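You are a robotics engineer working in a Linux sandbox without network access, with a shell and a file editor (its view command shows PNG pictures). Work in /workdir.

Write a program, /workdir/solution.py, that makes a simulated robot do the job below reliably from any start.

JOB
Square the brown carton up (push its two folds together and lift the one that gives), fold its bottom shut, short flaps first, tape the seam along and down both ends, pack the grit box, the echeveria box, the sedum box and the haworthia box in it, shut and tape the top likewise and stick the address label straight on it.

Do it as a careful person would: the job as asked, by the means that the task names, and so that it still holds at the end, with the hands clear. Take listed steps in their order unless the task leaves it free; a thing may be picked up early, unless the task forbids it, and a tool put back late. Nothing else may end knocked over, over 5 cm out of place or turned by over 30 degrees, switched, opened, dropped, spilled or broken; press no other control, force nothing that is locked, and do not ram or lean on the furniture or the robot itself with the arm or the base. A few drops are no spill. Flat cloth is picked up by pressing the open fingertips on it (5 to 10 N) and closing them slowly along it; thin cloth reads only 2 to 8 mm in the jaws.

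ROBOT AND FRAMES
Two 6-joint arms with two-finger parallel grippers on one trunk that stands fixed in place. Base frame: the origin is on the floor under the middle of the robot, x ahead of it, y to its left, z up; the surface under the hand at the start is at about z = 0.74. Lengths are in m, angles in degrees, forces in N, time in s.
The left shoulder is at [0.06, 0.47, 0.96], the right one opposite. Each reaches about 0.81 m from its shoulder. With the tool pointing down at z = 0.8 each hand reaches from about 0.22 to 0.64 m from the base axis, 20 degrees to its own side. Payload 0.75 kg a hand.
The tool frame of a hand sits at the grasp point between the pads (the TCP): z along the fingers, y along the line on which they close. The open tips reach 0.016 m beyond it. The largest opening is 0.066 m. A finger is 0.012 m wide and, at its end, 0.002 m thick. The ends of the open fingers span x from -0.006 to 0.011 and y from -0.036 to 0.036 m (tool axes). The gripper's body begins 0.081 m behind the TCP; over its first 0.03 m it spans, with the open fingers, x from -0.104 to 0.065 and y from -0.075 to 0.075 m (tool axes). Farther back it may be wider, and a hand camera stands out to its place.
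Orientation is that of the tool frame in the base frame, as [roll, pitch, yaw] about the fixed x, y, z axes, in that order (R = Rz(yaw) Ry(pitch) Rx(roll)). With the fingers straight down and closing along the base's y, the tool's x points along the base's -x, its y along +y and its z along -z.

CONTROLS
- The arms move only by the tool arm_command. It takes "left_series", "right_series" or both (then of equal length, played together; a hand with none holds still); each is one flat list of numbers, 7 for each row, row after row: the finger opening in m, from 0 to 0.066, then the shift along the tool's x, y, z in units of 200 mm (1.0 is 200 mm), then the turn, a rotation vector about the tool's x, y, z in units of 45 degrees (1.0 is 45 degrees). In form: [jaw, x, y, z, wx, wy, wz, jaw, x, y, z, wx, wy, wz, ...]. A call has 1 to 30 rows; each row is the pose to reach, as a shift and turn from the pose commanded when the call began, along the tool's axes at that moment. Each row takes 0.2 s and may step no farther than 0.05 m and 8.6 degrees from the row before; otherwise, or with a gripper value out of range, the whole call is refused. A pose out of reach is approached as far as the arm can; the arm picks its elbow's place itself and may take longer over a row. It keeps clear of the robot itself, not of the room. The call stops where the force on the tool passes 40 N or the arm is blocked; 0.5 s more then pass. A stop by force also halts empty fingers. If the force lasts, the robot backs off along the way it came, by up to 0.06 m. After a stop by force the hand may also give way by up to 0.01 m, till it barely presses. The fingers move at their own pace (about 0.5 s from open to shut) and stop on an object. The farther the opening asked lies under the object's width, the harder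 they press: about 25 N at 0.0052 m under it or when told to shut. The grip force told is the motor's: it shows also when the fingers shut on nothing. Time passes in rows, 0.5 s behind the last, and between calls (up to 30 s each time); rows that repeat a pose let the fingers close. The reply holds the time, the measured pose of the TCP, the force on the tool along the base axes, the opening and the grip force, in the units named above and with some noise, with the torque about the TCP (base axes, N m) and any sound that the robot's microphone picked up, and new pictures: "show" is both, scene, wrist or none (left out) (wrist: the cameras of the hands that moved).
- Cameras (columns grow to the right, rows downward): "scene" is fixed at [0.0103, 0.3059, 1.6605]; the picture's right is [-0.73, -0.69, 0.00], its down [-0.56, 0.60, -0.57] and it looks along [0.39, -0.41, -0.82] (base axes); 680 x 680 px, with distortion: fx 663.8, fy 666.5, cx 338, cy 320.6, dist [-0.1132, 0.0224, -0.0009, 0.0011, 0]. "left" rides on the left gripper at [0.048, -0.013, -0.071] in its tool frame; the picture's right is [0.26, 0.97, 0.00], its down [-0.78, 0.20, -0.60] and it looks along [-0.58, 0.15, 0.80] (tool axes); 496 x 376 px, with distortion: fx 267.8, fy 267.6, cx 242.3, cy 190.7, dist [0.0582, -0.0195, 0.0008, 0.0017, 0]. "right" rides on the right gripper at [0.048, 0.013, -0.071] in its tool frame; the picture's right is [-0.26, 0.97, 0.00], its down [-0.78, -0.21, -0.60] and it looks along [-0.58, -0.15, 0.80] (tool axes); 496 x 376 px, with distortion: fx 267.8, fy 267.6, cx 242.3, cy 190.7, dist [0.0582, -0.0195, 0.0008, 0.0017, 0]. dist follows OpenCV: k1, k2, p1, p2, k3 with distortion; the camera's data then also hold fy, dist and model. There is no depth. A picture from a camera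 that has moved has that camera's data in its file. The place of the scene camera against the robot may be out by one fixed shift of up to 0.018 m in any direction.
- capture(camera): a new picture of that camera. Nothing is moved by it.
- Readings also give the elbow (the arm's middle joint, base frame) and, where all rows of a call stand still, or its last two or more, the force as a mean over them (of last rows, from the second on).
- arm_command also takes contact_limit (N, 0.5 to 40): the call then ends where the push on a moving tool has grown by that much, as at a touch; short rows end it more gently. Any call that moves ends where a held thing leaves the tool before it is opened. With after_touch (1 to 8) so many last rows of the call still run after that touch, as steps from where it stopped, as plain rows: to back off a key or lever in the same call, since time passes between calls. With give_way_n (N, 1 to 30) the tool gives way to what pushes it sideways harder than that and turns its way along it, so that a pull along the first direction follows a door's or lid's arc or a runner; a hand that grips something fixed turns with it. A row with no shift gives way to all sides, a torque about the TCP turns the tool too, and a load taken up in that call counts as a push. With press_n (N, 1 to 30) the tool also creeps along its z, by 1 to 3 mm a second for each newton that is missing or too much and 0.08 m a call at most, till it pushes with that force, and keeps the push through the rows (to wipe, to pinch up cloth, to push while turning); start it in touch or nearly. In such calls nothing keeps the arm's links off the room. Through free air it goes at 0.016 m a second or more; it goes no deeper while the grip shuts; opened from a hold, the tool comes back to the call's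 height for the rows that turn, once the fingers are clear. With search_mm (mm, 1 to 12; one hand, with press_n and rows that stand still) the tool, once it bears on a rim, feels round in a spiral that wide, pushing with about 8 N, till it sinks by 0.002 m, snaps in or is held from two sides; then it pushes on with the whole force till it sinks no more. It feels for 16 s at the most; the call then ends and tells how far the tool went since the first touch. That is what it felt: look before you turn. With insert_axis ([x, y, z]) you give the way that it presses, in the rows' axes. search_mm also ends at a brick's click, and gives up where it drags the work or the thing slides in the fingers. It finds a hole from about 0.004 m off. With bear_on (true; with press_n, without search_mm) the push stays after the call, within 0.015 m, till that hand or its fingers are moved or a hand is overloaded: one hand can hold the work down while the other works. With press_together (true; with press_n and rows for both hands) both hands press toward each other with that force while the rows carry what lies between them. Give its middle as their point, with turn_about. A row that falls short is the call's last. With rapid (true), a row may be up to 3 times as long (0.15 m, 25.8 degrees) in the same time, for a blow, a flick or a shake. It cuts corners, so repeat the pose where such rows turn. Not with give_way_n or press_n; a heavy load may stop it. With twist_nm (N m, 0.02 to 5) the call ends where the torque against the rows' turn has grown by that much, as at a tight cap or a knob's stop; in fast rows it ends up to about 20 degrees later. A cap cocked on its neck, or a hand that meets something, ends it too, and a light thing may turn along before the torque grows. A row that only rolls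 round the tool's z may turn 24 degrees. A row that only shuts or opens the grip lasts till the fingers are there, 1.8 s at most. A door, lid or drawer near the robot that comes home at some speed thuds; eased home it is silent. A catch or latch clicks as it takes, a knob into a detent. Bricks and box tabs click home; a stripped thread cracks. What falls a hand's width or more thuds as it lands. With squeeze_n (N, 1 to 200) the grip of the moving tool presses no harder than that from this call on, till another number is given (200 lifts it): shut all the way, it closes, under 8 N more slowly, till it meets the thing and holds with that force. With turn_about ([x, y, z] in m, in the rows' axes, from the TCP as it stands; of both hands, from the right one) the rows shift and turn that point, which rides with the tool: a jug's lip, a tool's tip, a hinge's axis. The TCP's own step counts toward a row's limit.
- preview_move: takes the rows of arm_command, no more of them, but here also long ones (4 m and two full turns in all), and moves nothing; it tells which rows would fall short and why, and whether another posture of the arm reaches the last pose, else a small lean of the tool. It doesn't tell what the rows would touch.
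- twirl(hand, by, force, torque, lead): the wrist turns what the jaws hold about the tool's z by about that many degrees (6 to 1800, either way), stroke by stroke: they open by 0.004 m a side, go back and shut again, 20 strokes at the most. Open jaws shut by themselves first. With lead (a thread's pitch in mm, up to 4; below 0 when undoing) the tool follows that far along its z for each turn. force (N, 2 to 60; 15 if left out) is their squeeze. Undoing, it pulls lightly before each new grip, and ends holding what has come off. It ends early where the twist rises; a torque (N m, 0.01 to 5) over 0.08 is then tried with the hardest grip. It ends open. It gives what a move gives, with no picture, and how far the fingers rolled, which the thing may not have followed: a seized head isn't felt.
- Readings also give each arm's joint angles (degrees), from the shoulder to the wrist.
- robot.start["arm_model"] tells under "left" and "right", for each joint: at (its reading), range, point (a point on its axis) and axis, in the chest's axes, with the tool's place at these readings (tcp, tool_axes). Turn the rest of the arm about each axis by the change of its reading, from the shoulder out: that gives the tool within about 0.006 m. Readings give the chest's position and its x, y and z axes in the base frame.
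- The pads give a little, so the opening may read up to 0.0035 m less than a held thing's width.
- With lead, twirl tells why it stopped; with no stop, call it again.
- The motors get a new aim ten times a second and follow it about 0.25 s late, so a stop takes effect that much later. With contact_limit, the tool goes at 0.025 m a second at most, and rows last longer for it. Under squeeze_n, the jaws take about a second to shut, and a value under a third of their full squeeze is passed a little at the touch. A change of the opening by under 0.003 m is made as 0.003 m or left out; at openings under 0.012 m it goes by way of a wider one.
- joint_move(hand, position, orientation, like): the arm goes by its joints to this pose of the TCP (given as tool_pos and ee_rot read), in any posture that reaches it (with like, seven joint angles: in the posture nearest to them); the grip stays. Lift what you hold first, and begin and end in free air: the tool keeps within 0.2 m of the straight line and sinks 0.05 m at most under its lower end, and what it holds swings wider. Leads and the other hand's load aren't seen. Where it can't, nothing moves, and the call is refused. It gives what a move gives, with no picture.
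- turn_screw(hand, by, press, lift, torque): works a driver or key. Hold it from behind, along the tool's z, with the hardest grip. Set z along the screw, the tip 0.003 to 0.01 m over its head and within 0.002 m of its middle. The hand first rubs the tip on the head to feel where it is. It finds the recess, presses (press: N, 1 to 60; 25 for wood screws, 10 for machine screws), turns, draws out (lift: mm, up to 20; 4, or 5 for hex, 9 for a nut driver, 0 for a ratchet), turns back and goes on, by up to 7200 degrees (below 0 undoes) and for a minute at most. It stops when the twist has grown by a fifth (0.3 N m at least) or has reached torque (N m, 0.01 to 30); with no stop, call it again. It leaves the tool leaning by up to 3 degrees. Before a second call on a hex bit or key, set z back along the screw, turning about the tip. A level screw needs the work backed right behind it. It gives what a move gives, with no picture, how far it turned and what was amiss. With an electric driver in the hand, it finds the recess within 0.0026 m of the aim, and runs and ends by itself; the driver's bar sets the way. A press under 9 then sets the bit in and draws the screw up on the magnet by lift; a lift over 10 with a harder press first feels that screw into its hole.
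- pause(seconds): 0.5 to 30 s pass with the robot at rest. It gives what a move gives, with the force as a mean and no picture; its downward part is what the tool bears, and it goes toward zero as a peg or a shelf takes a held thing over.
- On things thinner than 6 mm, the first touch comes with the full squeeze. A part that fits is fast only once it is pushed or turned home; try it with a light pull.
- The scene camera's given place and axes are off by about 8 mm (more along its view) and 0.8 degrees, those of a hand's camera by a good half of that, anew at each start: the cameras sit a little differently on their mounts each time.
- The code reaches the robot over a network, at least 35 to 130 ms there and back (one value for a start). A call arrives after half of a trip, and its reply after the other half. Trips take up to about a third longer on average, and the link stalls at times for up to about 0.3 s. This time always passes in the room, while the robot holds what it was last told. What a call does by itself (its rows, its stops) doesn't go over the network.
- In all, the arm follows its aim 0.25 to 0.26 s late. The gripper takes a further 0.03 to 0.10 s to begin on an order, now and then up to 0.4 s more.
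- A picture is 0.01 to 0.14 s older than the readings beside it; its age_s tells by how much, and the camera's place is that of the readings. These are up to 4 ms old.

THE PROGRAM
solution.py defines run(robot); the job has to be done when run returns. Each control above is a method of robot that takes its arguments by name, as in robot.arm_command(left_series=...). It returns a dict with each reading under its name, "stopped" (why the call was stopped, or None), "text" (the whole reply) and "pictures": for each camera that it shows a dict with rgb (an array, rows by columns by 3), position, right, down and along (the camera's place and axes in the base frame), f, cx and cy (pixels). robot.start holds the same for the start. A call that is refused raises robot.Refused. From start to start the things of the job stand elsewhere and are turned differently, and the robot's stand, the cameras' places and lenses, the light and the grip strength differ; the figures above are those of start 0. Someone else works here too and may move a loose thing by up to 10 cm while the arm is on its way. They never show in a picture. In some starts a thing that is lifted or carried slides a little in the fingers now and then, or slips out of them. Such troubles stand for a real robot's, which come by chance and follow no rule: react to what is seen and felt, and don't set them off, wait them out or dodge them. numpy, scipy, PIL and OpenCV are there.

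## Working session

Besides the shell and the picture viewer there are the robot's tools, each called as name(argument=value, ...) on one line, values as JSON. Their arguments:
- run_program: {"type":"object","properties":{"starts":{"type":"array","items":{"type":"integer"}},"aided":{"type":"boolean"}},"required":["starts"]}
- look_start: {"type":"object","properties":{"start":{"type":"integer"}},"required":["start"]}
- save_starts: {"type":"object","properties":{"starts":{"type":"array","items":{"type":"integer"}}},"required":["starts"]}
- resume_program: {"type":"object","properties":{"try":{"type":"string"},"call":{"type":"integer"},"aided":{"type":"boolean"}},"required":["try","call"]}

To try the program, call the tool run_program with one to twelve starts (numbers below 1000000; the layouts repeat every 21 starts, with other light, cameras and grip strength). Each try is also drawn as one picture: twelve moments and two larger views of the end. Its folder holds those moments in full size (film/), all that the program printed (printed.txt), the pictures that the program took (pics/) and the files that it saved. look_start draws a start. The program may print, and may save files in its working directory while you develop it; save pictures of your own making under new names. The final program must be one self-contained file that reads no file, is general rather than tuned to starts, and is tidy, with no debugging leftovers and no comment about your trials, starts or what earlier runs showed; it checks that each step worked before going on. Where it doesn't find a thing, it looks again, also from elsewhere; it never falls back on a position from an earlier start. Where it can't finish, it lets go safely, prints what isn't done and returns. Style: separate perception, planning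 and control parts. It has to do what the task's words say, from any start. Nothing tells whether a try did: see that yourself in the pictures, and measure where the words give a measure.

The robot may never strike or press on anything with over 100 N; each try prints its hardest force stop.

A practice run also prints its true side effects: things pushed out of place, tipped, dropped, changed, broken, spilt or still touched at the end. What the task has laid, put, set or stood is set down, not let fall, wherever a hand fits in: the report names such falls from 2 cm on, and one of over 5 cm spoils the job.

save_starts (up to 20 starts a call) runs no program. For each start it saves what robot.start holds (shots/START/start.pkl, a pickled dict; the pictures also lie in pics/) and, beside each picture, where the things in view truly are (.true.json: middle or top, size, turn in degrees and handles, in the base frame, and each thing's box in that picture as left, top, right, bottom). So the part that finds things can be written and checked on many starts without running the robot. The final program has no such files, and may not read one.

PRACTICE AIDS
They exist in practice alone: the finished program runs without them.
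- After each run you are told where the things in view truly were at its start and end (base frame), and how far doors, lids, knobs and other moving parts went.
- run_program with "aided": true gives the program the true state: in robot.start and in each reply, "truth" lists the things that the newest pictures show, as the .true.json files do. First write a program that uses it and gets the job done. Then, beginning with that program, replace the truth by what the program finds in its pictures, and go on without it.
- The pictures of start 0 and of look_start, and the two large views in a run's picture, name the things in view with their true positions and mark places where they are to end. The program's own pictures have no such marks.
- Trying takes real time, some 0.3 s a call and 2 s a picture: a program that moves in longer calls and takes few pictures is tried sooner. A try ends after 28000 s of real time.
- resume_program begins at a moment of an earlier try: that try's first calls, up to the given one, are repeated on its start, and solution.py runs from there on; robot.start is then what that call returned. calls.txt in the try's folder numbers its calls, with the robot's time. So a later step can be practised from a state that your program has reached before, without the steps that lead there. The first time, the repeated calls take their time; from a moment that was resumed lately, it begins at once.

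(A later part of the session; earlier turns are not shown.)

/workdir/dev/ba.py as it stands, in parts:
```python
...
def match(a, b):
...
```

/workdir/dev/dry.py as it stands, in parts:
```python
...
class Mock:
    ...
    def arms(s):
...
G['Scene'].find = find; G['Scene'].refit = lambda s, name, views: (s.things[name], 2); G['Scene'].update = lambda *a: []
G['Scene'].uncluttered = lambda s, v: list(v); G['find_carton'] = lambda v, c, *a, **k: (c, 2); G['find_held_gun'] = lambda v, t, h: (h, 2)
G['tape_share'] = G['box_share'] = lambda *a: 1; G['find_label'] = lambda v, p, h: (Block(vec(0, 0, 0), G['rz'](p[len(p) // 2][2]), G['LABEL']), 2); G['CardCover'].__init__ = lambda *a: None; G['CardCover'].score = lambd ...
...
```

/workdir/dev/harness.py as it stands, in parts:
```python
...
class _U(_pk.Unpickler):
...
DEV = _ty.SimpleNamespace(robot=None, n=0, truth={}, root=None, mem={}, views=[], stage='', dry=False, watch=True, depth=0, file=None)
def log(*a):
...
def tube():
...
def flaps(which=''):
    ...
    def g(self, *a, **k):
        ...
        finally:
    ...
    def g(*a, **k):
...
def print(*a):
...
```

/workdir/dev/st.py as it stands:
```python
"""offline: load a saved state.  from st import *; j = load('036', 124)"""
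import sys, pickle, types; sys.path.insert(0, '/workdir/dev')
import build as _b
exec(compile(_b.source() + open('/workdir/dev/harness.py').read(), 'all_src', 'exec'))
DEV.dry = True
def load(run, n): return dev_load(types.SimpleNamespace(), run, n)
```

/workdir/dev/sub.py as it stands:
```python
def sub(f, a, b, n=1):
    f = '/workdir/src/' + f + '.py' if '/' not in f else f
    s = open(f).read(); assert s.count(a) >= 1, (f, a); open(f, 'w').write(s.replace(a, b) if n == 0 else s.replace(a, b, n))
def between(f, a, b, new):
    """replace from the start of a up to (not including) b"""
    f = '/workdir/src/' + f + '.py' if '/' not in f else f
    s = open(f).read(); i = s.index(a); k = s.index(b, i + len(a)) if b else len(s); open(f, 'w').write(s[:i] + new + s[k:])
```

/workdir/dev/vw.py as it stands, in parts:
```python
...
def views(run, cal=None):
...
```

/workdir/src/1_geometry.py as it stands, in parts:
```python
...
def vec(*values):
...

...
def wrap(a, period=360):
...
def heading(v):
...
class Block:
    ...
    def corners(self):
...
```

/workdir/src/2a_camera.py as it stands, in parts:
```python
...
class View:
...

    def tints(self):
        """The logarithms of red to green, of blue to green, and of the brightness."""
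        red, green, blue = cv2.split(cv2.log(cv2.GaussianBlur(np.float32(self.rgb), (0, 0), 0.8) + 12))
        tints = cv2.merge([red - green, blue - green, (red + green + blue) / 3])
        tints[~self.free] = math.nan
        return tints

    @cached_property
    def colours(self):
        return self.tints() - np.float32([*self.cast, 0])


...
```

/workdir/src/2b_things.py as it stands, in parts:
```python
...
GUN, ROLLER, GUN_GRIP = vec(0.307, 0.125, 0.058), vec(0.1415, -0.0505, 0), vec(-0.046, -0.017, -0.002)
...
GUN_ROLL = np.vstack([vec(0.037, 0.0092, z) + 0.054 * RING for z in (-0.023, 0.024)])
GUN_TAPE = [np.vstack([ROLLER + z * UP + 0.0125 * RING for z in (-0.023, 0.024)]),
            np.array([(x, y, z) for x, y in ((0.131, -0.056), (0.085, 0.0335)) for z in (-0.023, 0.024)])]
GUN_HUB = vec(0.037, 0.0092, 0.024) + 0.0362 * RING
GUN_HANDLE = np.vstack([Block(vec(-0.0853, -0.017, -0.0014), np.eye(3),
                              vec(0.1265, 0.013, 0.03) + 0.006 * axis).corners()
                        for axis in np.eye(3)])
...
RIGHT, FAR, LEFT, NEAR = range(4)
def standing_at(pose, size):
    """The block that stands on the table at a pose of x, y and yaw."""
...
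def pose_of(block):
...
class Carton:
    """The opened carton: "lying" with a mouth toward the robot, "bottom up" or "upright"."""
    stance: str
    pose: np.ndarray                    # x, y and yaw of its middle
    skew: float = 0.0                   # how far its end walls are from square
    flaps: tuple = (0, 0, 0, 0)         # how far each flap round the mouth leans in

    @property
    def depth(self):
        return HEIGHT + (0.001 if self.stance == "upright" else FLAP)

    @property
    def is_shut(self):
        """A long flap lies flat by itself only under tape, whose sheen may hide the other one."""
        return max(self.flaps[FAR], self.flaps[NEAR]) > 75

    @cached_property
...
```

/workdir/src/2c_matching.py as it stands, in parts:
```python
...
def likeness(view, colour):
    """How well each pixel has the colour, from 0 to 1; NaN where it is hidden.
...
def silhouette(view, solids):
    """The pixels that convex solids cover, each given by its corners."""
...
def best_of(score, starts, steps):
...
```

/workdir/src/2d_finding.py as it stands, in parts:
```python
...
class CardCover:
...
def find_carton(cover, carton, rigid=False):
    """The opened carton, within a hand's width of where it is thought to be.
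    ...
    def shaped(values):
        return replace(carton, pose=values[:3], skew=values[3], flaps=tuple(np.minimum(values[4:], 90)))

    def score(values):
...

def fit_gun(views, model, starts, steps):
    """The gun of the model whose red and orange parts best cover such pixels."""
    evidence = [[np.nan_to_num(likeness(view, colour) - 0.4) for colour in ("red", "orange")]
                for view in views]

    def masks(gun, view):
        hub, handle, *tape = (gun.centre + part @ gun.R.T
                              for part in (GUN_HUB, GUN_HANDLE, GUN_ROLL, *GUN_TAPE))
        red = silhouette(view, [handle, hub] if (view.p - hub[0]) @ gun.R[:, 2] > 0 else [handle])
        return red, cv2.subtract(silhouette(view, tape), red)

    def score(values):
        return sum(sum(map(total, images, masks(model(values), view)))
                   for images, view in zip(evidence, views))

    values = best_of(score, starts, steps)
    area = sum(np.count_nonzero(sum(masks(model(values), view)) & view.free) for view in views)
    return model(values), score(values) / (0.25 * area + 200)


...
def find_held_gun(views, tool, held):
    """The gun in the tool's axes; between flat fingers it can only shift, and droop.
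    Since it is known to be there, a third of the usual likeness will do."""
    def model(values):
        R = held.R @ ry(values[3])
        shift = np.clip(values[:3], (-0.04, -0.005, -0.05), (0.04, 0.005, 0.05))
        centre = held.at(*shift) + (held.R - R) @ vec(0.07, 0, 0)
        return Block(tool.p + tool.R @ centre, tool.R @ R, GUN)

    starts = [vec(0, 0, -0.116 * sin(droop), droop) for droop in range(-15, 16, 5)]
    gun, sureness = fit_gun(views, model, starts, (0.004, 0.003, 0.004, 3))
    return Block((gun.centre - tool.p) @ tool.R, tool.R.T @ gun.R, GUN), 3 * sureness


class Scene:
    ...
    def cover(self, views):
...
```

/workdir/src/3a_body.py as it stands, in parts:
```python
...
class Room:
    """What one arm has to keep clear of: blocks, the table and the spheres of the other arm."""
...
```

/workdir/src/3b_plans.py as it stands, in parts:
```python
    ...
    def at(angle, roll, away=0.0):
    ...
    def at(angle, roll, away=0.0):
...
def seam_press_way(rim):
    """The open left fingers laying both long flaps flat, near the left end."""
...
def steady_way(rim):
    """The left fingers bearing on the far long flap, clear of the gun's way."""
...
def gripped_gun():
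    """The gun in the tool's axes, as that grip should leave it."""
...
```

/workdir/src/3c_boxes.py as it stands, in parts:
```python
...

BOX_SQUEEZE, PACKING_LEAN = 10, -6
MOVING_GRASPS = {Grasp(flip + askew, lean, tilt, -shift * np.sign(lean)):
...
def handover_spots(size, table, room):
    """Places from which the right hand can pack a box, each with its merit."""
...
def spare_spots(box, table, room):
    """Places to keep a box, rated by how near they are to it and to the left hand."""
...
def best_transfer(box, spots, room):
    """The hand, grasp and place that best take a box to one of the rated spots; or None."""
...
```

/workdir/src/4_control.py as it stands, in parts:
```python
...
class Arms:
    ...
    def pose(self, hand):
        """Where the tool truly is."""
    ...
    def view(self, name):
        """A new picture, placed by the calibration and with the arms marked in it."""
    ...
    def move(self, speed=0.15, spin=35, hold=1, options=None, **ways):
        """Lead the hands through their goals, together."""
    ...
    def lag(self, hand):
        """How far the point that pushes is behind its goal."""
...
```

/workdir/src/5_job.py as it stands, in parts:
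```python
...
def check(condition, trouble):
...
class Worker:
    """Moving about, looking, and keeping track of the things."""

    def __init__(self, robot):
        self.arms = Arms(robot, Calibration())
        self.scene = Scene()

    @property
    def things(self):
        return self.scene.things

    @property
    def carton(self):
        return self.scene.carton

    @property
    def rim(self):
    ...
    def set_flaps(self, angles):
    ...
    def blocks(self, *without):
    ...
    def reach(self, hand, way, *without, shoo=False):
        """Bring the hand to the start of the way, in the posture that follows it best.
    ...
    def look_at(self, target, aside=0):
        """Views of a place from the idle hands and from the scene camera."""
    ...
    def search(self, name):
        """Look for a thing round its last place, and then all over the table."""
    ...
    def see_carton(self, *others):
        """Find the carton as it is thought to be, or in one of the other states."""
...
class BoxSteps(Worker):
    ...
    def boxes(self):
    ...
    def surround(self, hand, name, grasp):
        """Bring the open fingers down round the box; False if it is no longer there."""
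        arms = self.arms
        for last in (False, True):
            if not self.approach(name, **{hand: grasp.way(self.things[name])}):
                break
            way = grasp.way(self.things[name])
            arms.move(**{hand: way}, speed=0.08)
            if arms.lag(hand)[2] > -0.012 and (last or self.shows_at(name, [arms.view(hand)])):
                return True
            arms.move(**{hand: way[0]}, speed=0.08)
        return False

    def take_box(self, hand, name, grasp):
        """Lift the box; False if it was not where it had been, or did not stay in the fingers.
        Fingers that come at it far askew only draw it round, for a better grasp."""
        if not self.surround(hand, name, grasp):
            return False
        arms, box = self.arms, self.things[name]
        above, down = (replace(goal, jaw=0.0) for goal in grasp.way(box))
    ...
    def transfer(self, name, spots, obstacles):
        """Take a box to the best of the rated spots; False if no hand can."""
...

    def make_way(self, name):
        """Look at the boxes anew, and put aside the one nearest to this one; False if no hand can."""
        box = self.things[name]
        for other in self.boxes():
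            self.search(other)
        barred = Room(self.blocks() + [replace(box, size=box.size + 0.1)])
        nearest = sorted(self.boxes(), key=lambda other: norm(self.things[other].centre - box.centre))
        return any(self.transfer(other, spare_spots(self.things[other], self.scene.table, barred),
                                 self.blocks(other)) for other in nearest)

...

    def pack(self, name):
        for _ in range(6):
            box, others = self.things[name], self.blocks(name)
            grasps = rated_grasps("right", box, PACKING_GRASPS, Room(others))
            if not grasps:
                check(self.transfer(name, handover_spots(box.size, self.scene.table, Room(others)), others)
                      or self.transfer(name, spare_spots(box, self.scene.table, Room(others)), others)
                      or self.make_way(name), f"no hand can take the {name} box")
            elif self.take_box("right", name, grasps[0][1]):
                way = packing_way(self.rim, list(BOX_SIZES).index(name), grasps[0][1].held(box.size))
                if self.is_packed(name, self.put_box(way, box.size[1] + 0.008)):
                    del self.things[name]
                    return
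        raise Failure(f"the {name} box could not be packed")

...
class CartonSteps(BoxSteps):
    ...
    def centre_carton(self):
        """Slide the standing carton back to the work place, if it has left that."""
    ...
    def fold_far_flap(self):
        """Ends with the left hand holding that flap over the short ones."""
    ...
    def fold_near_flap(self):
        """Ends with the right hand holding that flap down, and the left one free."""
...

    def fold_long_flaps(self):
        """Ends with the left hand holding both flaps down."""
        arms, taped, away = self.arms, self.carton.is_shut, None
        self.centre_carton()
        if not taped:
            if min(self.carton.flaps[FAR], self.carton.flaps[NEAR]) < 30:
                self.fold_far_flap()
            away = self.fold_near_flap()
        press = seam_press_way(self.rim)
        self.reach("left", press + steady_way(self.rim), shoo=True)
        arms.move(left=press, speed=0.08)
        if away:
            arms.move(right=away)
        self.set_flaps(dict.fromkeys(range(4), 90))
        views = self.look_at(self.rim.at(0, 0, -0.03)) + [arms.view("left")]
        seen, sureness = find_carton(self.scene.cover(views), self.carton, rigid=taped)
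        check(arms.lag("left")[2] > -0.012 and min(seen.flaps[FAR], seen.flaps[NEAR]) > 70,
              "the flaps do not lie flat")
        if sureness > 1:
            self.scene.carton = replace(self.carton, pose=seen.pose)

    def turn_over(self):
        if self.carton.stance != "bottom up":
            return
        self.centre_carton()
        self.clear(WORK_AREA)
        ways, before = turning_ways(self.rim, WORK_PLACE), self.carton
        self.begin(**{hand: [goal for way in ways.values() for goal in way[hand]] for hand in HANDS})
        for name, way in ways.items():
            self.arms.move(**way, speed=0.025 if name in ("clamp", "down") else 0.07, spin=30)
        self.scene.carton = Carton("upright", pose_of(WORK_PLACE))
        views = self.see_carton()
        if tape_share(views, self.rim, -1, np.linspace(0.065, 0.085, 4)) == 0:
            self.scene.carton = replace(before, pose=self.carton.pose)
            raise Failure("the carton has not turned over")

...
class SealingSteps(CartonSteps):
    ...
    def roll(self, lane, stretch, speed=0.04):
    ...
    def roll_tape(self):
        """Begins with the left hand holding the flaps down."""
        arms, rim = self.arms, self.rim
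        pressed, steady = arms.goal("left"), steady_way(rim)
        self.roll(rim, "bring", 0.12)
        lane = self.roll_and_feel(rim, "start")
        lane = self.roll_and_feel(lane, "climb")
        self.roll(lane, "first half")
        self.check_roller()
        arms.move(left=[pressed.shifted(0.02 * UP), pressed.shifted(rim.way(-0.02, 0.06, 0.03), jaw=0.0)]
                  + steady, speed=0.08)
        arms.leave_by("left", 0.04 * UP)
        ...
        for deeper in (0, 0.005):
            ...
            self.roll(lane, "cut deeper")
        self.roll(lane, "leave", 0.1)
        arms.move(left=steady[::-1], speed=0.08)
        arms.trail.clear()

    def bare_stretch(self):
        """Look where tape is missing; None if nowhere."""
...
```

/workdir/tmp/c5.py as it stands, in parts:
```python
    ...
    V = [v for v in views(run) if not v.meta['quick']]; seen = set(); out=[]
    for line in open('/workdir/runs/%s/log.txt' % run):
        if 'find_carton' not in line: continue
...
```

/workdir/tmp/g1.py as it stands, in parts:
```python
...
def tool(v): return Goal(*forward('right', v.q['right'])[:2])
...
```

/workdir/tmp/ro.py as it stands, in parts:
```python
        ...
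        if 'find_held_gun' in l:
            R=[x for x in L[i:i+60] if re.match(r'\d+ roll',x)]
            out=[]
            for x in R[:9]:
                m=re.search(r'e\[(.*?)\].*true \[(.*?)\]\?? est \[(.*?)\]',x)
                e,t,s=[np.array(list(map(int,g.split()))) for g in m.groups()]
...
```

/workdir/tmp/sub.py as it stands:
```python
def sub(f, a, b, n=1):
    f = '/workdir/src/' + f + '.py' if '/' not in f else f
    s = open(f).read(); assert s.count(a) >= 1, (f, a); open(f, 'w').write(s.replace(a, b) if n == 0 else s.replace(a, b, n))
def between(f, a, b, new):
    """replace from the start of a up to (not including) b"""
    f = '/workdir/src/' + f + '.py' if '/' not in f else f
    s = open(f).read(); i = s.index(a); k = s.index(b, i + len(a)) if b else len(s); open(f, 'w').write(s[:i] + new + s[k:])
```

View /workdir/tmp/m.png

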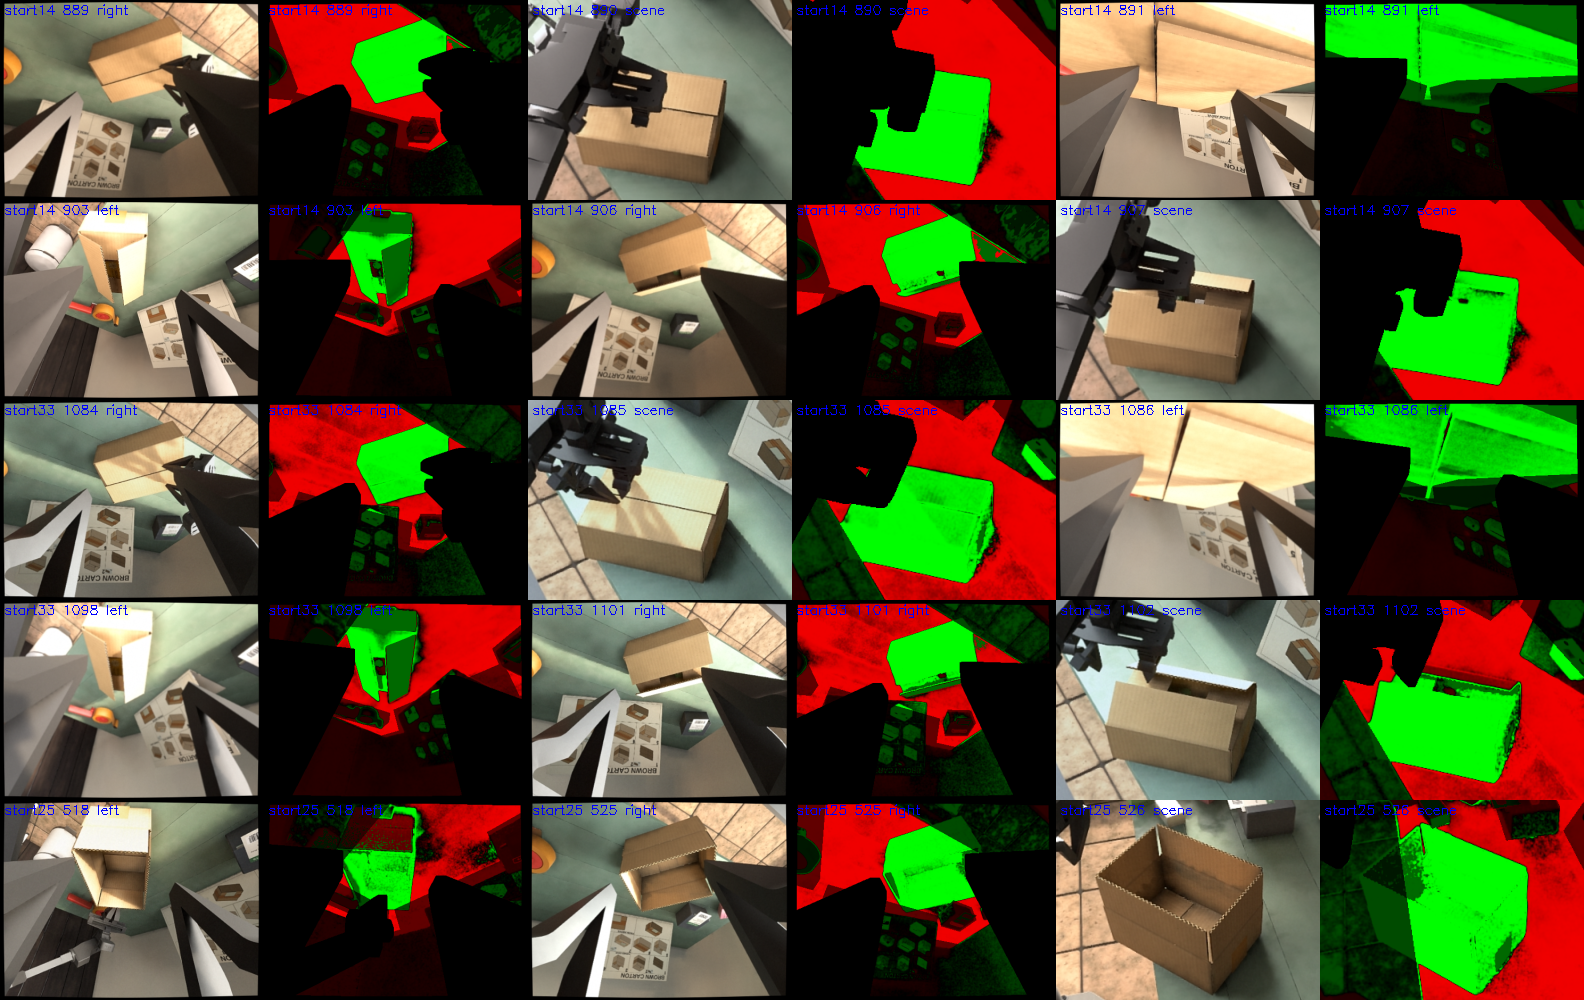

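```bash
cd /workdir; cat > tmp/g9.py <<'E'
"""lateral roller error under variants of the carton fit and of the held-gun fit"""
from vw import *
import sys, re, lib
G = find_carton.__globals__
def fit_gun2(views, model, starts, steps, mix):
    evidence = [[np.nan_to_num(likeness(view, "red") - 0.4), np.nan_to_num(np.maximum(likeness(view, "orange"), mix(view)) - 0.4)] for view in views]
    def masks(gun, view):
        hub, handle, *tape = (gun.centre + part @ gun.R.T for part in (GUN_HUB, GUN_HANDLE, GUN_ROLL, *GUN_TAPE))
        red = silhouette(view, [handle, hub] if (view.p - hub[0]) @ gun.R[:, 2] > 0 else [handle])
        return red, cv2.subtract(silhouette(view, tape), red)
    def score(values): return sum(sum(map(total, images, masks(model(values), view))) for images, view in zip(evidence, views))
    values = best_of(score, starts, steps)
    area = sum(np.count_nonzero(sum(masks(model(values), view)) & view.free) for view in views)
    return model(values), score(values) / (0.25 * area + 200)
def glare(v): return ((v.rgb[..., 0] > 245) & (v.colours[..., 1] + v.cast[1] < -0.12)).astype(np.float32) * np.where(v.free, 1, np.nan).astype(np.float32)
MIX = [lambda v: 0, glare]
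res = []
for run in sys.argv[1:]:
    L = open('/workdir/runs/%s/log.txt' % run).read().split('\n')
    if not any('find_held_gun' in l for l in L): continue
    V = [v for v in views(run) if not v.meta['quick']]
    for i, l in enumerate(L):
        if 'find_held_gun' not in l: continue
        n = int(l.split()[0]); R = [x for x in L[i:i + 60] if re.match(r'\d+ roll ', x)]
        if not R: continue
        t, s = [np.array(list(map(int, g.split()))) for g in re.search(r'true \[(.*?)\]\?? est \[(.*?)\]', R[0]).groups()]
        j = load(run + '/', int(R[0].split()[0]) - 1); used, rim = j.held_gun, j.rim
        W = [v for v in V if v.meta['n'] <= n][-2:]; tool = load(run + '/', n - 1).arms.pose('right'); out = []
        for mix in MIX:
            G['fit_gun'] = lambda *a: fit_gun2(*a, mix)
            h, su = find_held_gun(W, tool, gripped_gun()); lat = (tool.R @ used.R[:, 2]); lat = lat * np.sign(lat @ rim.R[:, 1])
            out += [(t - s)[1] - 1000 * (tool.R @ (h.at(*ROLLER) - used.at(*ROLLER))) @ lat, su]
        k = max(k for k, v in enumerate(V) if v.meta['tag'] == 'fold_long_flaps' and v.meta['n'] < n); W = V[k - 2:k + 1]
        j0 = load(run + '/', W[-1].meta['n'] - 1); o2 = []; fl = []
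        for WW, rigid in ((W, False), (W[:2], False), (W, True), (W[:2], True)):
            c, su = find_carton(j0.scene.cover(WW), j0.carton, rigid); o2 += [1000 * (c.rim.centre - rim.centre) @ rim.R[:, 1], wrap(c.pose[2] - heading(rim.R[:, 0]))]; fl.append(min(c.flaps[FAR], c.flaps[NEAR]))
        DEV.truth = W[-1].meta['truth']; ty = wrap(heading(tube()[1][:, 0]) - rim.yaw, 180)
        row = [(t - s)[1]] + out + [o2[0], o2[2], o2[4], o2[6]] + [o2[1] - ty, o2[3] - ty, o2[5] - ty, o2[7] - ty] + fl[:2]
        print(run, n, ' '.join('%5.1f' % x for x in row), flush=True)
E
(./py tmp/g9.py 078_start33 078_start14 078_start13 078_start15 078_start18 078_start31 078_start32 078_start25 077_start14 077_start22 > tmp/g9a.txt 2>&1 &
./py tmp/g9.py 077_start3 077_start16 077_start17 076_start8 076_start7 076_start4 076_start9 075_start5 075_start19 075_start2 > tmp/g9b.txt 2>&1; wait); cat tmp/g9a.txt tmp/g9b.txt
```

```text
Traceback (most recent call last):
  File "/workdir/tmp/g9.py", line 39, in <module>
    print(run, n, ' '.join('%5.1f' % x for x in row), flush=True)
    ~~~~~^^^^^^^^^^^^^^^^^^^^^^^^^^^^^^^^^^^^^^^^^^^^^^^^^^^^^^^^
TypeError: print() got an unexpected keyword argument 'flush'
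Traceback (most recent call last):
  File "/workdir/tmp/g9.py", line 39, in <module>
    print(run, n, ' '.join('%5.1f' % x for x in row), flush=True)
    ~~~~~^^^^^^^^^^^^^^^^^^^^^^^^^^^^^^^^^^^^^^^^^^^^^^^^^^^^^^^^
TypeError: print() got an unexpected keyword argument 'flush'
```

```bash
cd /workdir; grep -n "def seam_press_way" -A14 src/3b_plans.py; grep -n "def near_flap_way" -A22 src/3b_plans.py; grep -n "def gripped_gun" -A10 src/3b_plans.py; grep -n "is_shut\|SPREAD_FLAPS\|Carton(" src/*.py; grep -n "def lag" -A5 src/4_control.py
```

```text
273:def seam_press_way(rim):
274-    """The open left fingers laying both long flaps flat, near the left end."""
275-    down = touch_goal(rim.at(-0.065, 0, CARD), UP, aim(rim.yaw, 45), 12, OPEN)
276-    return [down.shifted(rim.way(0, 0.02, 0.1)), down.shifted(rim.way(0, 0.02, 0.06)),
277-            down.shifted(0.01 * UP, push=-4 * UP), down]
278-
279-
280-def steady_way(rim):
281-    """The left fingers bearing on the far long flap, clear of the gun's way."""
282-    down = touch_goal(rim.at(-0.05, 0.052, CARD), UP, aim(rim.yaw - 48, 55), 15)
283-    return [down.shifted(0.03 * UP), down.shifted(0.01 * UP), down]
284-
285-
286-def gun_grip(gun):
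287-    return Goal(gun.at(*GUN_GRIP), aim(gun.yaw, 48, 180), 0.045)
256:def near_flap_way(rim, start, braced):
257-    """From outside the near long flap, with it down flat, and back out.
258-    Where the left hand braces the carton, the push begins on that side."""
259-    def at(angle, roll, away=0.0):
260-        reach = np.interp(angle, (-40, 0, 90), (0.055, 0.062, 0.05))
261-        normal = rim.way(0, -cos(angle), sin(angle))
262-        point = rim.at(np.interp(angle, (45, 80), (-0.035 if braced else 0.035, 0.035)),
263-                       reach * sin(angle) - WIDTH / 2 + CARD, reach * cos(angle))
264-        return touch_goal(point + normal * (CARD + away), normal, aim(rim.yaw + 90, 25, roll),
265-                          0 if away else np.interp(angle - start, (0, 25), (0, 5)))
266-
267-    outside = at(start, 90).shifted(rim.way(0, -0.04, 0))
268-    return ([outside.shifted(0.07 * UP), outside]
269-            + [at(angle, 90) for angle in np.linspace(start, 90, 2 + int((90 - start) / 12))]
270-            + [at(90, 90).shifted(rim.way(0.02, -0.03, 0.06))])
271-
272-
273-def seam_press_way(rim):
274-    """The open left fingers laying both long flaps flat, near the left end."""
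275-    down = touch_goal(rim.at(-0.065, 0, CARD), UP, aim(rim.yaw, 45), 12, OPEN)
276-    return [down.shifted(rim.way(0, 0.02, 0.1)), down.shifted(rim.way(0, 0.02, 0.06)),
277-            down.shifted(0.01 * UP, push=-4 * UP), down]
278-
290:def gripped_gun():
291-    """The gun in the tool's axes, as that grip should leave it."""
292-    R = aim(0, 53, 180).T
293-    return Block(-R @ GUN_GRIP, R, GUN)
294-
295-
296-def gun_lift(grip):
297-    """The way from a grip on the lying gun up over it.
298-    The grip is turned a little where the wrist could not take it."""
299-    def posture(turn, rise=0.0):
300-        q = inverse("right", grip.p + rise * UP, rz(turn) @ grip.R)
src/2b_things.py:66:    def is_shut(self):
src/3b_plans.py:21:SPREAD_FLAPS = (0, -25, 0, -40)
src/3b_plans.py:83:        leaning = Carton("lying", pose_of(base) - 0.075 * base.R[:, 0], 45).plates()
src/5_job.py:255:        later = Carton("upright", pose_of(WORK_PLACE), 0, SPREAD_FLAPS).plates()
src/5_job.py:376:        self.scene.carton = Carton("lying", pose_of(base))
src/5_job.py:420:        self.scene.carton = Carton("bottom up", pose_of(WORK_PLACE), lying.skew)
src/5_job.py:487:        arms, taped, away = self.arms, self.carton.is_shut, None
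src/5_job.py:515:        self.scene.carton = Carton("upright", pose_of(WORK_PLACE))
src/5_job.py:529:        self.scene.carton = replace(self.carton, flaps=SPREAD_FLAPS)
src/5_job.py:648:        if self.carton.is_shut and not self.bare_stretch():
src/5_job.py:729:            stood = Carton("bottom up", pose_of(WORK_PLACE), self.carton.skew)
271:    def lag(self, hand):
272-        """How far the point that pushes is behind its goal."""
273-        goal, pose = self.goal(hand), self.pose(hand)
274-        return goal.p - pose.p + (goal.R - pose.R) @ self.load[hand].point
275-
276-    def lead(self, most, speed=0.05, **ways):
```

```bash
cd /workdir; sed -i 's/, flush=True//' tmp/g9.py
(./py tmp/g9.py 078_start33 078_start14 078_start13 078_start15 078_start18 078_start31 078_start32 078_start25 077_start14 077_start22 > tmp/g9a.txt 2>&1 &
./py tmp/g9.py 077_start3 077_start16 077_start17 076_start8 076_start7 076_start4 076_start9 075_start5 075_start19 075_start2 > tmp/g9b.txt 2>&1; wait); echo "run n old | gunA sureA gunB sureB | rim dy x4 | yaw err x4 | flaps"; cat tmp/g9a.txt tmp/g9b.txt
```

```text
run n old | gunA sureA gunB sureB | rim dy x4 | yaw err x4 | flaps
600 078_start33 620  -7.0   1.9   0.4   6.1   2.2   0.0   0.1   0.1   0.1  -0.1   0.3   0.3   0.3  90.0  90.0
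1123 078_start33 1142 -15.0  -9.1   0.3  -2.9   3.1   0.0  -1.3   0.0  -1.3  -1.1  -0.1  -1.8  -0.1  83.0  90.0
1288 078_start33 1307 -13.0   2.4   0.3   2.9   2.4   0.0   0.3   0.0   0.3   0.1   0.5   0.8   0.8  43.0  90.0
1409 078_start33 1428 -12.0 -12.0   1.0  -6.8   1.7  -0.9  -0.7  -0.7  -0.7  -2.3  -0.4  -2.3  -0.4  51.0  51.5
413 078_start14 433   2.0   5.9   1.0   6.4   4.9   0.0  -0.0   0.8   0.3   0.2  -0.4  -0.4   0.3  90.0  90.0
977 078_start14 996   0.0   3.1   0.4   3.6   5.0   0.5   0.5   0.0   0.0  -1.1  -0.2  -0.2  -0.2  90.0  90.0
504 078_start13 524   3.0   3.0   3.8   3.0   3.8   0.0   1.6   1.1   0.5   0.5   0.1  -0.3   0.1  84.5  83.0
988 078_start13 1008   0.0   0.0   4.1   0.0   4.2   0.3   0.0   1.4   0.3  -0.6  -0.4  -1.0  -0.4  90.0  90.0
415 078_start15 435   1.0   0.8   4.0   0.8   4.0   0.0   0.0   0.0  -0.2   0.5   0.5   0.9   0.9  87.0  90.0
893 078_start15 913  -3.0  -3.0   4.2  -3.0   4.2   0.0  -2.9  -0.3  -2.9  -1.3   0.6  -1.3   0.6  82.5  90.0
373 078_start18 393   0.0   0.0   3.9   0.0   4.1   0.0   0.0   0.3   0.3   0.4   0.4   0.4   0.4  87.0  87.0
876 078_start18 895   3.0   3.0   4.0   3.0   4.2   0.0  -0.5   0.0  -0.2   0.9   0.7   0.3   0.7  87.5  90.0
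376 078_start31 396   4.0   4.0   5.3   4.0   5.3   0.0  -0.2   0.6   0.3  -0.1  -0.1   0.7   0.7  88.0  90.0
863 078_start31 882  -1.0  -1.0   5.3  -1.0   5.3   0.0  -0.8   0.3  -0.8  -1.2  -0.4  -1.2  -0.4  86.5  90.0
391 078_start32 411   1.0   1.0   4.0   1.0   4.1   0.0   0.3   0.8   0.3   1.2   1.4   1.2   1.6  90.0  89.0
867 078_start32 886  -3.0  -3.0   4.2  -3.0   4.2   0.0  -4.0   0.0  -3.7  -0.2   0.9  -0.2   0.7  88.0  90.0
376 078_start25 396   1.0   1.0   3.1   1.0   3.1   0.0  -1.1   0.0  -1.8  -0.8   0.1  -0.8   1.2  88.0  89.5
373 077_start14 393   4.0   4.0   1.3   4.0   4.8   0.3   0.0   0.8   0.5  -0.2  -0.6   0.2   0.2  90.0  90.0
1063 077_start14 1082  -4.0   3.1   0.1   3.4   5.0   0.0  -0.3   2.7  -0.0  -0.7  -0.3  -2.6  -0.7  90.0  90.0
379 077_start22 400  -2.0  -2.0   1.3  -2.2   4.1   0.0  -0.3   0.0  -0.2   0.1   1.0   0.8   1.2  90.0  90.0
891 077_start22 910  -3.0  -3.0   2.5  -3.0   4.1   0.0  -0.3   0.0  -0.3   0.9   1.0   0.9   0.5  90.0  90.0
355 077_start3 375   5.0   5.0   2.2   5.5   4.7   0.3   0.6   1.1   0.6   0.5   0.5   0.7   0.7  90.0  90.0
951 077_start3 970  -1.0  -1.0   2.6  -1.5   4.8   0.0  -0.5   1.0  -0.5  -0.5   0.4  -0.7   0.4  90.0  90.0
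443 077_start16 463   5.0   5.0   3.9   5.5   4.7   0.0  -0.0   0.3   0.3   0.3   0.3   0.3   0.3  90.0  90.0
922 077_start16 942   0.0   0.0   4.1   0.0   4.7   0.0  -0.3   0.0   0.0   0.3   0.5   0.7   0.7  90.0  90.0
337 077_start17 358   6.0   6.0   4.3   6.0   5.0  -0.6  -1.0   0.0  -1.3   0.1   1.8   0.1   2.2  90.0  90.0
814 077_start17 833   0.0   0.0   4.1   0.2   5.1   0.0  -3.0   0.0  -2.7  -1.6  -0.6  -1.6  -0.8  87.5  90.0
423 076_start8 443   6.0   6.0   1.3   6.3   3.9  -0.0  -0.0   0.1   0.0   1.0   0.2   0.6   1.3  90.0  88.5
960 076_start8 980  -1.0  -1.0   1.5   1.1   4.0   0.3   0.0   0.3   0.0   0.5   0.7   0.5   0.7  87.5  90.0
354 076_start7 374  -1.0  -1.0   3.0  -1.4   4.0   0.8   0.5   0.3  -0.5   0.5   0.5   1.0   2.0  86.0  87.5
815 076_start7 834  -6.0  -6.0   3.8  -6.3   4.1   0.2  -2.4   1.0  -2.4  -2.3   0.5  -1.5   0.7  83.5  90.0
358 076_start4 378   2.0   2.0   3.8   2.0   3.8   0.6  -1.3   0.0  -1.3  -0.8   0.9   1.0   1.6  89.5  89.0
916 076_start4 936   6.0   6.0   3.9   6.0   4.0   0.5  -3.8   0.2  -2.8  -0.2  -0.1   0.1  -0.1  90.0  90.0
1027 076_start4 1047   2.0   2.0   4.0   2.0   4.0   0.0  -2.4   0.0  -1.3  -0.9  -0.9  -0.9  -0.9  90.0  90.0
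386 076_start9 406   4.0   4.0   5.3   4.4   5.5   0.0  -0.3   0.0  -0.3   0.1   0.3   0.1   0.3  90.0  90.0
877 076_start9 897  -2.0  -2.0   5.4  -1.7   5.6   0.0  -0.3   0.4   0.0  -0.5   0.0  -0.5   1.5  90.0  90.0
360 075_start5 380   5.0   5.0   1.1   5.0   1.3  -0.0  -0.3   0.1   0.0   0.5   0.5   0.5   1.5  90.0  90.0
883 075_start5 903   1.0   0.3   0.7   0.3   1.6   0.0  -1.1   0.0  -1.4  -1.0   0.5  -1.0   0.1  90.0  90.0
390 075_start19 410   6.0   6.3   1.9   6.3   1.9   0.0  -0.0   0.3   0.3   0.7   0.5   0.5   1.6  90.0  90.0
856 075_start19 876  -4.0  -3.8   2.0  -3.8   2.1   0.0  -1.3   0.3  -1.0  -1.2   0.3  -1.2   0.3  89.0  90.0
355 075_start2 376   2.0   2.0   3.8   2.0   4.4   0.0  -0.8   1.1  -0.8  -0.1   1.0   0.6   2.3  84.0  90.0
876 075_start2 895  -1.0  -1.0   3.6  -1.0   4.2  -0.2  -0.5   1.4   0.0  -0.5   0.4  -0.9   0.2  82.0  90.0
```

```bash
cd /workdir; cp -r src old/src_ctx13; ./py - <<'E'
from sub import *
sub('2b_things', '''    flaps: tuple = (0, 0, 0, 0)         # how far each flap round the mouth leans in
''', '''    flaps: tuple = (0, 0, 0, 0)         # how far each flap round the mouth leans in
    least: tuple = (-8, -60, -8, -60)   # how little it can, as it is creased
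    taped: bool = False                 # whether the gun has been run over these flaps
''')
between('2b_things', '''    @property
    def is_shut(self):''', '''    @cached_property
    def rim(self):''', '')
sub('2d_finding', '''        return replace(carton, pose=values[:3], skew=values[3], flaps=tuple(np.minimum(values[4:], 90)))''',
 '''        return replace(carton, pose=values[:3], skew=values[3],
                       flaps=tuple(np.clip(values[4:], carton.least, 90)))''')
sub('2d_finding', '''def fit_gun(views, model, starts, steps):
    """The gun of the model whose red and orange parts best cover such pixels."""
    evidence = [[np.nan_to_num(likeness(view, colour) - 0.4) for colour in ("red", "orange")]
                for view in views]
''', '''def fit_gun(views, model, starts, steps, glare=False):
    """The gun of the model whose red and orange parts best cover such pixels.
    With `glare`, a yellow that is too bright for the camera counts as orange."""
    def orange(view):
        burnt = (view.rgb[..., 0] > 245) & (view.colours[..., 1] + view.cast[1] < -0.12)
        return np.maximum(likeness(view, "orange"), burnt & glare)

    evidence = [[np.nan_to_num(image - 0.4) for image in (likeness(view, "red"), orange(view))]
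                for view in views]
''')
sub('2d_finding', 'fit_gun(views, model, starts, (0.004, 0.003, 0.004, 3))', 'fit_gun(views, model, starts, (0.004, 0.003, 0.004, 3), glare=True)')
between('5_job', '''        arms, taped, away = self.arms, self.carton.is_shut, None''', '''    def turn_over(self):''', '''        arms = self.arms
        self.centre_carton()
        if min(self.carton.flaps[FAR], self.carton.flaps[NEAR]) < 30:
            self.fold_far_flap()
        away, press = self.fold_near_flap(), seam_press_way(self.rim)
        self.reach("left", press + steady_way(self.rim), shoo=True)
        arms.move(left=press, speed=0.08)
        arms.move(right=away)
        self.set_flaps(dict.fromkeys(range(4), 90))
        views = self.look_at(self.rim.at(0, 0, -0.03))
        flaps = find_carton(self.scene.cover(views), self.carton, rigid=self.carton.taped)[0].flaps
        check(abs(arms.lag("left")[2]) < 0.012 and min(flaps[FAR], flaps[NEAR]) > 70,
              "the flaps do not lie flat")
        seen, sureness = find_carton(self.scene.cover(views + [arms.view("left")]), self.carton, rigid=True)
        self.scene.carton = replace(seen if sureness > 1 else self.carton, least=(45,) * 4)

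''')
sub('5_job', '''        if self.carton.is_shut and not self.bare_stretch():''', '''        if self.carton.taped and not self.bare_stretch():''')
sub('5_job', '''        self.roll(lane, "leave", 0.1)
''', '''        self.scene.carton = replace(self.carton, taped=True)
        self.roll(lane, "leave", 0.1)
''')
sub('5_job', '''    def make_way(self, name):
        """Look at the boxes anew, and put aside the one nearest to this one; False if no hand can."""
        box = self.things[name]
        for other''', '''    def make_way(self, box):
        """Look at the boxes anew, and put aside the one nearest to this place; False if no hand can."""
        for other''')
between('5_job', '''                check(self.transfer(name, handover_spots(''', '''            elif self.take_box("right"''', '''                self.hand_over(name)
''')
sub('5_job', '''    def pack(self, name):''', '''    def hand_over(self, name):
        """Bring a box to where the right hand can pack it, or a step nearer to that."""
        box, others, table = self.things[name], self.blocks(name), self.scene.table
        spots = handover_spots(box.size, table, Room(others))
        if not spots:
            self.see_carton()
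            check(self.make_way(standing_at(HANDOVER_PLACE, box.size)), "there is no room beside the carton")
        elif not self.transfer(name, spots, others):
            check(self.transfer(name, spare_spots(box, table, Room(others + [box])), others)
                  or self.make_way(box), f"no hand can take the {name} box")

    def pack(self, name):''')
sub('3c_boxes', 'BOX_SQUEEZE, PACKING_LEAN = 10, -6', 'BOX_SQUEEZE, PACKING_LEAN, HANDOVER_PLACE = 10, -6, (0.37, 0.08, 0)')
E
sed -n '/def make_way/,/def is_packed/p' src/5_job.py; cat > tmp/ho.py <<'E'
from st import *
for run, n in (('078_start25/', 564), ('078_start31/', 600), ('078_start18/', 600), ('078_start13/', 700)):
    j = load(run, n); j.scene.carton = replace(j.carton, flaps=(0, -27, -8, -44)); name = j.boxes()[0]
    S = sorted(handover_spots(j.things[name].size, j.scene.table, Room(j.blocks(name))), key=lambda p: -p[0])
    print(run, j.carton.stance, name, len(S), [(round(v, 2), np.round(pose_of(s), 2).tolist()) for v, s in S[:4]], np.round(np.mean([s.centre for _, s in S], 0), 3))
E
./py tmp/ho.py; ./go 19 4
```

```text
    def make_way(self, box):
        """Look at the boxes anew, and put aside the one nearest to this place; False if no hand can."""
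        for other in self.boxes():
            self.search(other)
        barred = Room(self.blocks() + [replace(box, size=box.size + 0.1)])
        nearest = sorted(self.boxes(), key=lambda other: norm(self.things[other].centre - box.centre))
        return any(self.transfer(other, spare_spots(self.things[other], self.scene.table, barred),
                                 self.blocks(other)) for other in nearest)

    def clear(self, area):
        for _ in range(6):
            if not clash(area, [self.things[name] for name in self.boxes()], 0.005):
                return
            self.put_one_aside(area)
        raise Failure("a box stays in the way")

    def hand_over(self, name):
        """Bring a box to where the right hand can pack it, or a step nearer to that."""
        box, others, table = self.things[name], self.blocks(name), self.scene.table
        spots = handover_spots(box.size, table, Room(others))
        if not spots:
            self.see_carton()
            check(self.make_way(standing_at(HANDOVER_PLACE, box.size)), "there is no room beside the carton")
        elif not self.transfer(name, spots, others):
            check(self.transfer(name, spare_spots(box, table, Room(others + [box])), others)
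                  or self.make_way(box), f"no hand can take the {name} box")

    def pack(self, name):
        for _ in range(6):
            box, others = self.things[name], self.blocks(name)
            grasps = rated_grasps("right", box, PACKING_GRASPS, Room(others))
            if not grasps:
                self.hand_over(name)
            elif self.take_box("right", name, grasps[0][1]):
                way = packing_way(self.rim, list(BOX_SIZES).index(name), grasps[0][1].held(box.size))
                if self.is_packed(name, self.put_box(way, box.size[1] + 0.008)):
                    del self.things[name]
                    return
        raise Failure(f"the {name} box could not be packed")

    def is_packed(self, name, set_down):
564 078_start25/ upright grit 10 [(-0.02, [0.39, 0.07, 15.0]), (-0.03, [0.39, 0.05, 0.0]), (-0.07, [0.39, 0.07, 30.0]), (-0.12, [0.39, 0.09, 30.0])] [0.398 0.072 0.756]
600 078_start31/ upright echeveria 80 [(0.95, [0.33, 0.03, 165.0]), (0.95, [0.33, 0.05, 30.0]), (0.89, [0.33, 0.05, 15.0]), (0.82, [0.33, 0.03, 0.0])] [0.347 0.071 0.76 ]
600 078_start18/ upright echeveria 217 [(1.0, [0.29, 0.01, 0.0]), (1.0, [0.29, 0.01, 15.0]), (1.0, [0.29, 0.01, 105.0]), (1.0, [0.29, 0.01, 120.0])] [0.32  0.062 0.76 ]
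700 078_start13/ upright grit 191 [(0.97, [0.29, 0.03, 0.0]), (0.97, [0.29, 0.03, 150.0]), (0.97, [0.29, 0.07, 45.0]), (0.97, [0.33, 0.03, 0.0])] [0.325 0.049 0.756]
   MOCK: arms 24 mm apart after call 446
812 ALL DONE
812 end at call 812 real 18 s
dry run ok, calls up to 812
```

```bash
cd /workdir; cat > tmp/ho.py <<'E'
from st import *
j = load('078_start25/', 564); print(j.scene.table.corners()[:, 0].min(), j.carton.pose)
for lf in (-8, -3, 0):
  for dx, dy in ((0, 0), (-0.01, 0.015)):
    j.scene.carton = replace(j.carton, flaps=(0, -27, lf, -44), pose=vec(0.416 + dx, -0.148 + dy, -45.8)); name = 'grit'
    for name in ('grit', 'sedum'):
        S = sorted(handover_spots(j.things[name].size, j.scene.table, Room(j.blocks(name))), key=lambda p: -p[0])
        b = best_transfer(j.things[name], S, Room(j.blocks(name)))
        print(lf, dx, name, len(S), [(round(v, 2), np.round(pose_of(s), 2).tolist()) for v, s in S[:3]], b and (b[0], b[1], np.round(pose_of(b[2]), 2)))
E
./py tmp/ho.py; grep -n "def merit" -B2 -A22 src/3*.py; grep -n "class Room" -A32 src/3a_body.py
```

```text
564 0.33999999999999997 [  0.4155  -0.1483 -45.75  ]
564 -8 0 grit 9 [(-0.02, [0.39, 0.07, 15.0]), (-0.03, [0.39, 0.05, 0.0]), (-0.06, [0.39, 0.07, 30.0])] ('left', Grasp(turn=0, lean=0, tilt=0, offset=np.float64(-0.0)), array([ 0.39,  0.09, 30.  ]))
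564 -8 0 sedum 6 [(0.04, [0.39, 0.07, 30.0]), (0.02, [0.39, 0.07, 15.0]), (0.01, [0.39, 0.05, 0.0])] ('left', Grasp(turn=0, lean=0, tilt=0, offset=np.float64(-0.0)), array([ 0.39,  0.09, 30.  ]))
564 -8 -0.01 grit 2 [(-0.41, [0.41, 0.05, 0.0]), (-0.41, [0.39, 0.09, 30.0])] ('left', Grasp(turn=0, lean=-20, tilt=0, offset=np.int64(0)), array([ 0.39,  0.09, 30.  ]))
564 -8 -0.01 sedum 1 [(-0.45, [0.39, 0.09, 30.0])] ('left', Grasp(turn=0, lean=-20, tilt=0, offset=np.int64(0)), array([ 0.39,  0.09, 30.  ]))
564 -3 0 grit 10 [(0.08, [0.39, 0.07, 30.0]), (-0.02, [0.39, 0.07, 15.0]), (-0.03, [0.39, 0.05, 0.0])] ('left', Grasp(turn=0, lean=0, tilt=0, offset=np.float64(-0.0)), array([ 0.39,  0.09, 30.  ]))
564 -3 0 sedum 8 [(0.11, [0.39, 0.07, 30.0]), (0.02, [0.39, 0.07, 15.0]), (0.01, [0.39, 0.05, 0.0])] ('left', Grasp(turn=0, lean=-20, tilt=0, offset=np.int64(0)), array([ 0.39,  0.07, 30.  ]))
564 -3 -0.01 grit 2 [(-0.12, [0.39, 0.09, 30.0]), (-0.43, [0.41, 0.05, 0.0])] ('left', Grasp(turn=0, lean=-20, tilt=0, offset=np.int64(0)), array([ 0.39,  0.09, 30.  ]))
564 -3 -0.01 sedum 2 [(-0.08, [0.39, 0.09, 30.0]), (-0.45, [0.41, 0.07, 30.0])] ('left', Grasp(turn=0, lean=-20, tilt=0, offset=np.int64(0)), array([ 0.39,  0.09, 30.  ]))
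564 0 0 grit 11 [(0.08, [0.39, 0.07, 30.0]), (-0.02, [0.39, 0.07, 15.0]), (-0.03, [0.39, 0.05, 0.0])] ('left', Grasp(turn=0, lean=0, tilt=0, offset=np.float64(-0.0)), array([ 0.39,  0.09, 30.  ]))
564 0 0 sedum 9 [(0.11, [0.39, 0.07, 30.0]), (0.02, [0.39, 0.07, 15.0]), (0.01, [0.39, 0.05, 0.0])] ('left', Grasp(turn=0, lean=-20, tilt=0, offset=np.int64(0)), array([ 0.39,  0.07, 30.  ]))
564 0 -0.01 grit 1 [(-0.12, [0.39, 0.09, 30.0])] ('left', Grasp(turn=0, lean=-20, tilt=0, offset=np.int64(0)), array([ 0.39,  0.09, 30.  ]))
564 0 -0.01 sedum 1 [(-0.08, [0.39, 0.09, 30.0])] ('left', Grasp(turn=0, lean=-20, tilt=0, offset=np.int64(0)), array([ 0.39,  0.09, 30.  ]))
src/3a_body.py-84-
src/3a_body.py-85-
src/3a_body.py:86:def merit(hand, way, room, spaced=False):
src/3a_body.py-87-    """How well the arm follows the goals clear of the room: 1 at best, under 0 if it cannot.
src/3a_body.py-88-    Goals that are `spaced` closely enough are checked without those between them."""
src/3a_body.py-89-    best = -math.inf
src/3a_body.py-90-    for flipped in (False, True):
src/3a_body.py-91-        first = inverse(hand, way[0].p, way[0].R, flipped)
src/3a_body.py-92-        if best < 1 and joint_margin(first) > 5:
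src/3a_body.py-93-            path = follow(hand, way if spaced else densified(way), first)
src/3a_body.py-94-            if ease(path) > max(0, 10 * best):
src/3a_body.py-95-                gap = min(room.gap(*body_spheres(hand, q, way[0].jaw)) for q in path)
src/3a_body.py-96-                best = max(best, min(1, ease(path) / 10, (gap - 0.003) / 0.012))
src/3a_body.py-97-    return best
src/3a_body.py-98-
src/3a_body.py-99-
src/3a_body.py-100-def steps_between(a, b, shift, turn):
src/3a_body.py-101-    return max(1, math.ceil(norm(b.p - a.p) / shift - 1e-6),
src/3a_body.py-102-               math.ceil(norm(turn_of(a.R.T @ b.R)) / turn - 1e-6))
src/3a_body.py-103-
src/3a_body.py-104-
src/3a_body.py-105-def between(a, b, count):
src/3a_body.py-106-    """`count` evenly spaced goals from just after a up to b."""
src/3a_body.py-107-    turn = turn_of(a.R.T @ b.R)
src/3a_body.py-108-    return [Goal(a.p + (b.p - a.p) * t, a.R @ turned(turn * t), b.jaw,
41:class Room:
42-    """What one arm has to keep clear of: blocks, the table and the spheres of the other arm."""
43-
44-    def __init__(self, blocks, spheres=None):
45-        blocks = [PLATFORM, *blocks]
46-        self.centres = np.array([block.centre for block in blocks])[:, None]
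47-        self.axes = np.array([block.R for block in blocks])
48-        self.halves = np.array([block.size for block in blocks])[:, None] / 2
49-        self.spheres = spheres
50-
51-    def gap(self, points, radii, table=True):
52-        d = np.abs((points - self.centres) @ self.axes) - self.halves
53-        gaps = (np.linalg.norm(np.maximum(d, 0), axis=-1) + np.minimum(d.max(-1), 0)).min(0)
54-        if table:
55-            gaps = np.minimum(gaps, points[:, 2] - TABLE)
56-        if self.spheres is not None:
57-            gaps = np.minimum(gaps, (cdist(points, self.spheres[0]) - self.spheres[1]).min(1) - 0.015)
58-        return float((gaps - radii).min())
59-
60-
61-def follow(hand, goals, first):
62-    """Joint angles along the goals, from those of the first; None if the arm cannot follow."""
63-    path = [first]
64-    for goal in goals[1:]:
65-        if path[-1] is None:
66-            return None
67-        path.append(inverse_near(hand, goal.p, goal.R, path[-1]))
68-    return None if path[-1] is None else np.array(path)
69-
70-
71-def ease(path):
72-    """How comfortable a joint path is: degrees left to the limits and to the straight wrist."""
73-    if path is None:
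```

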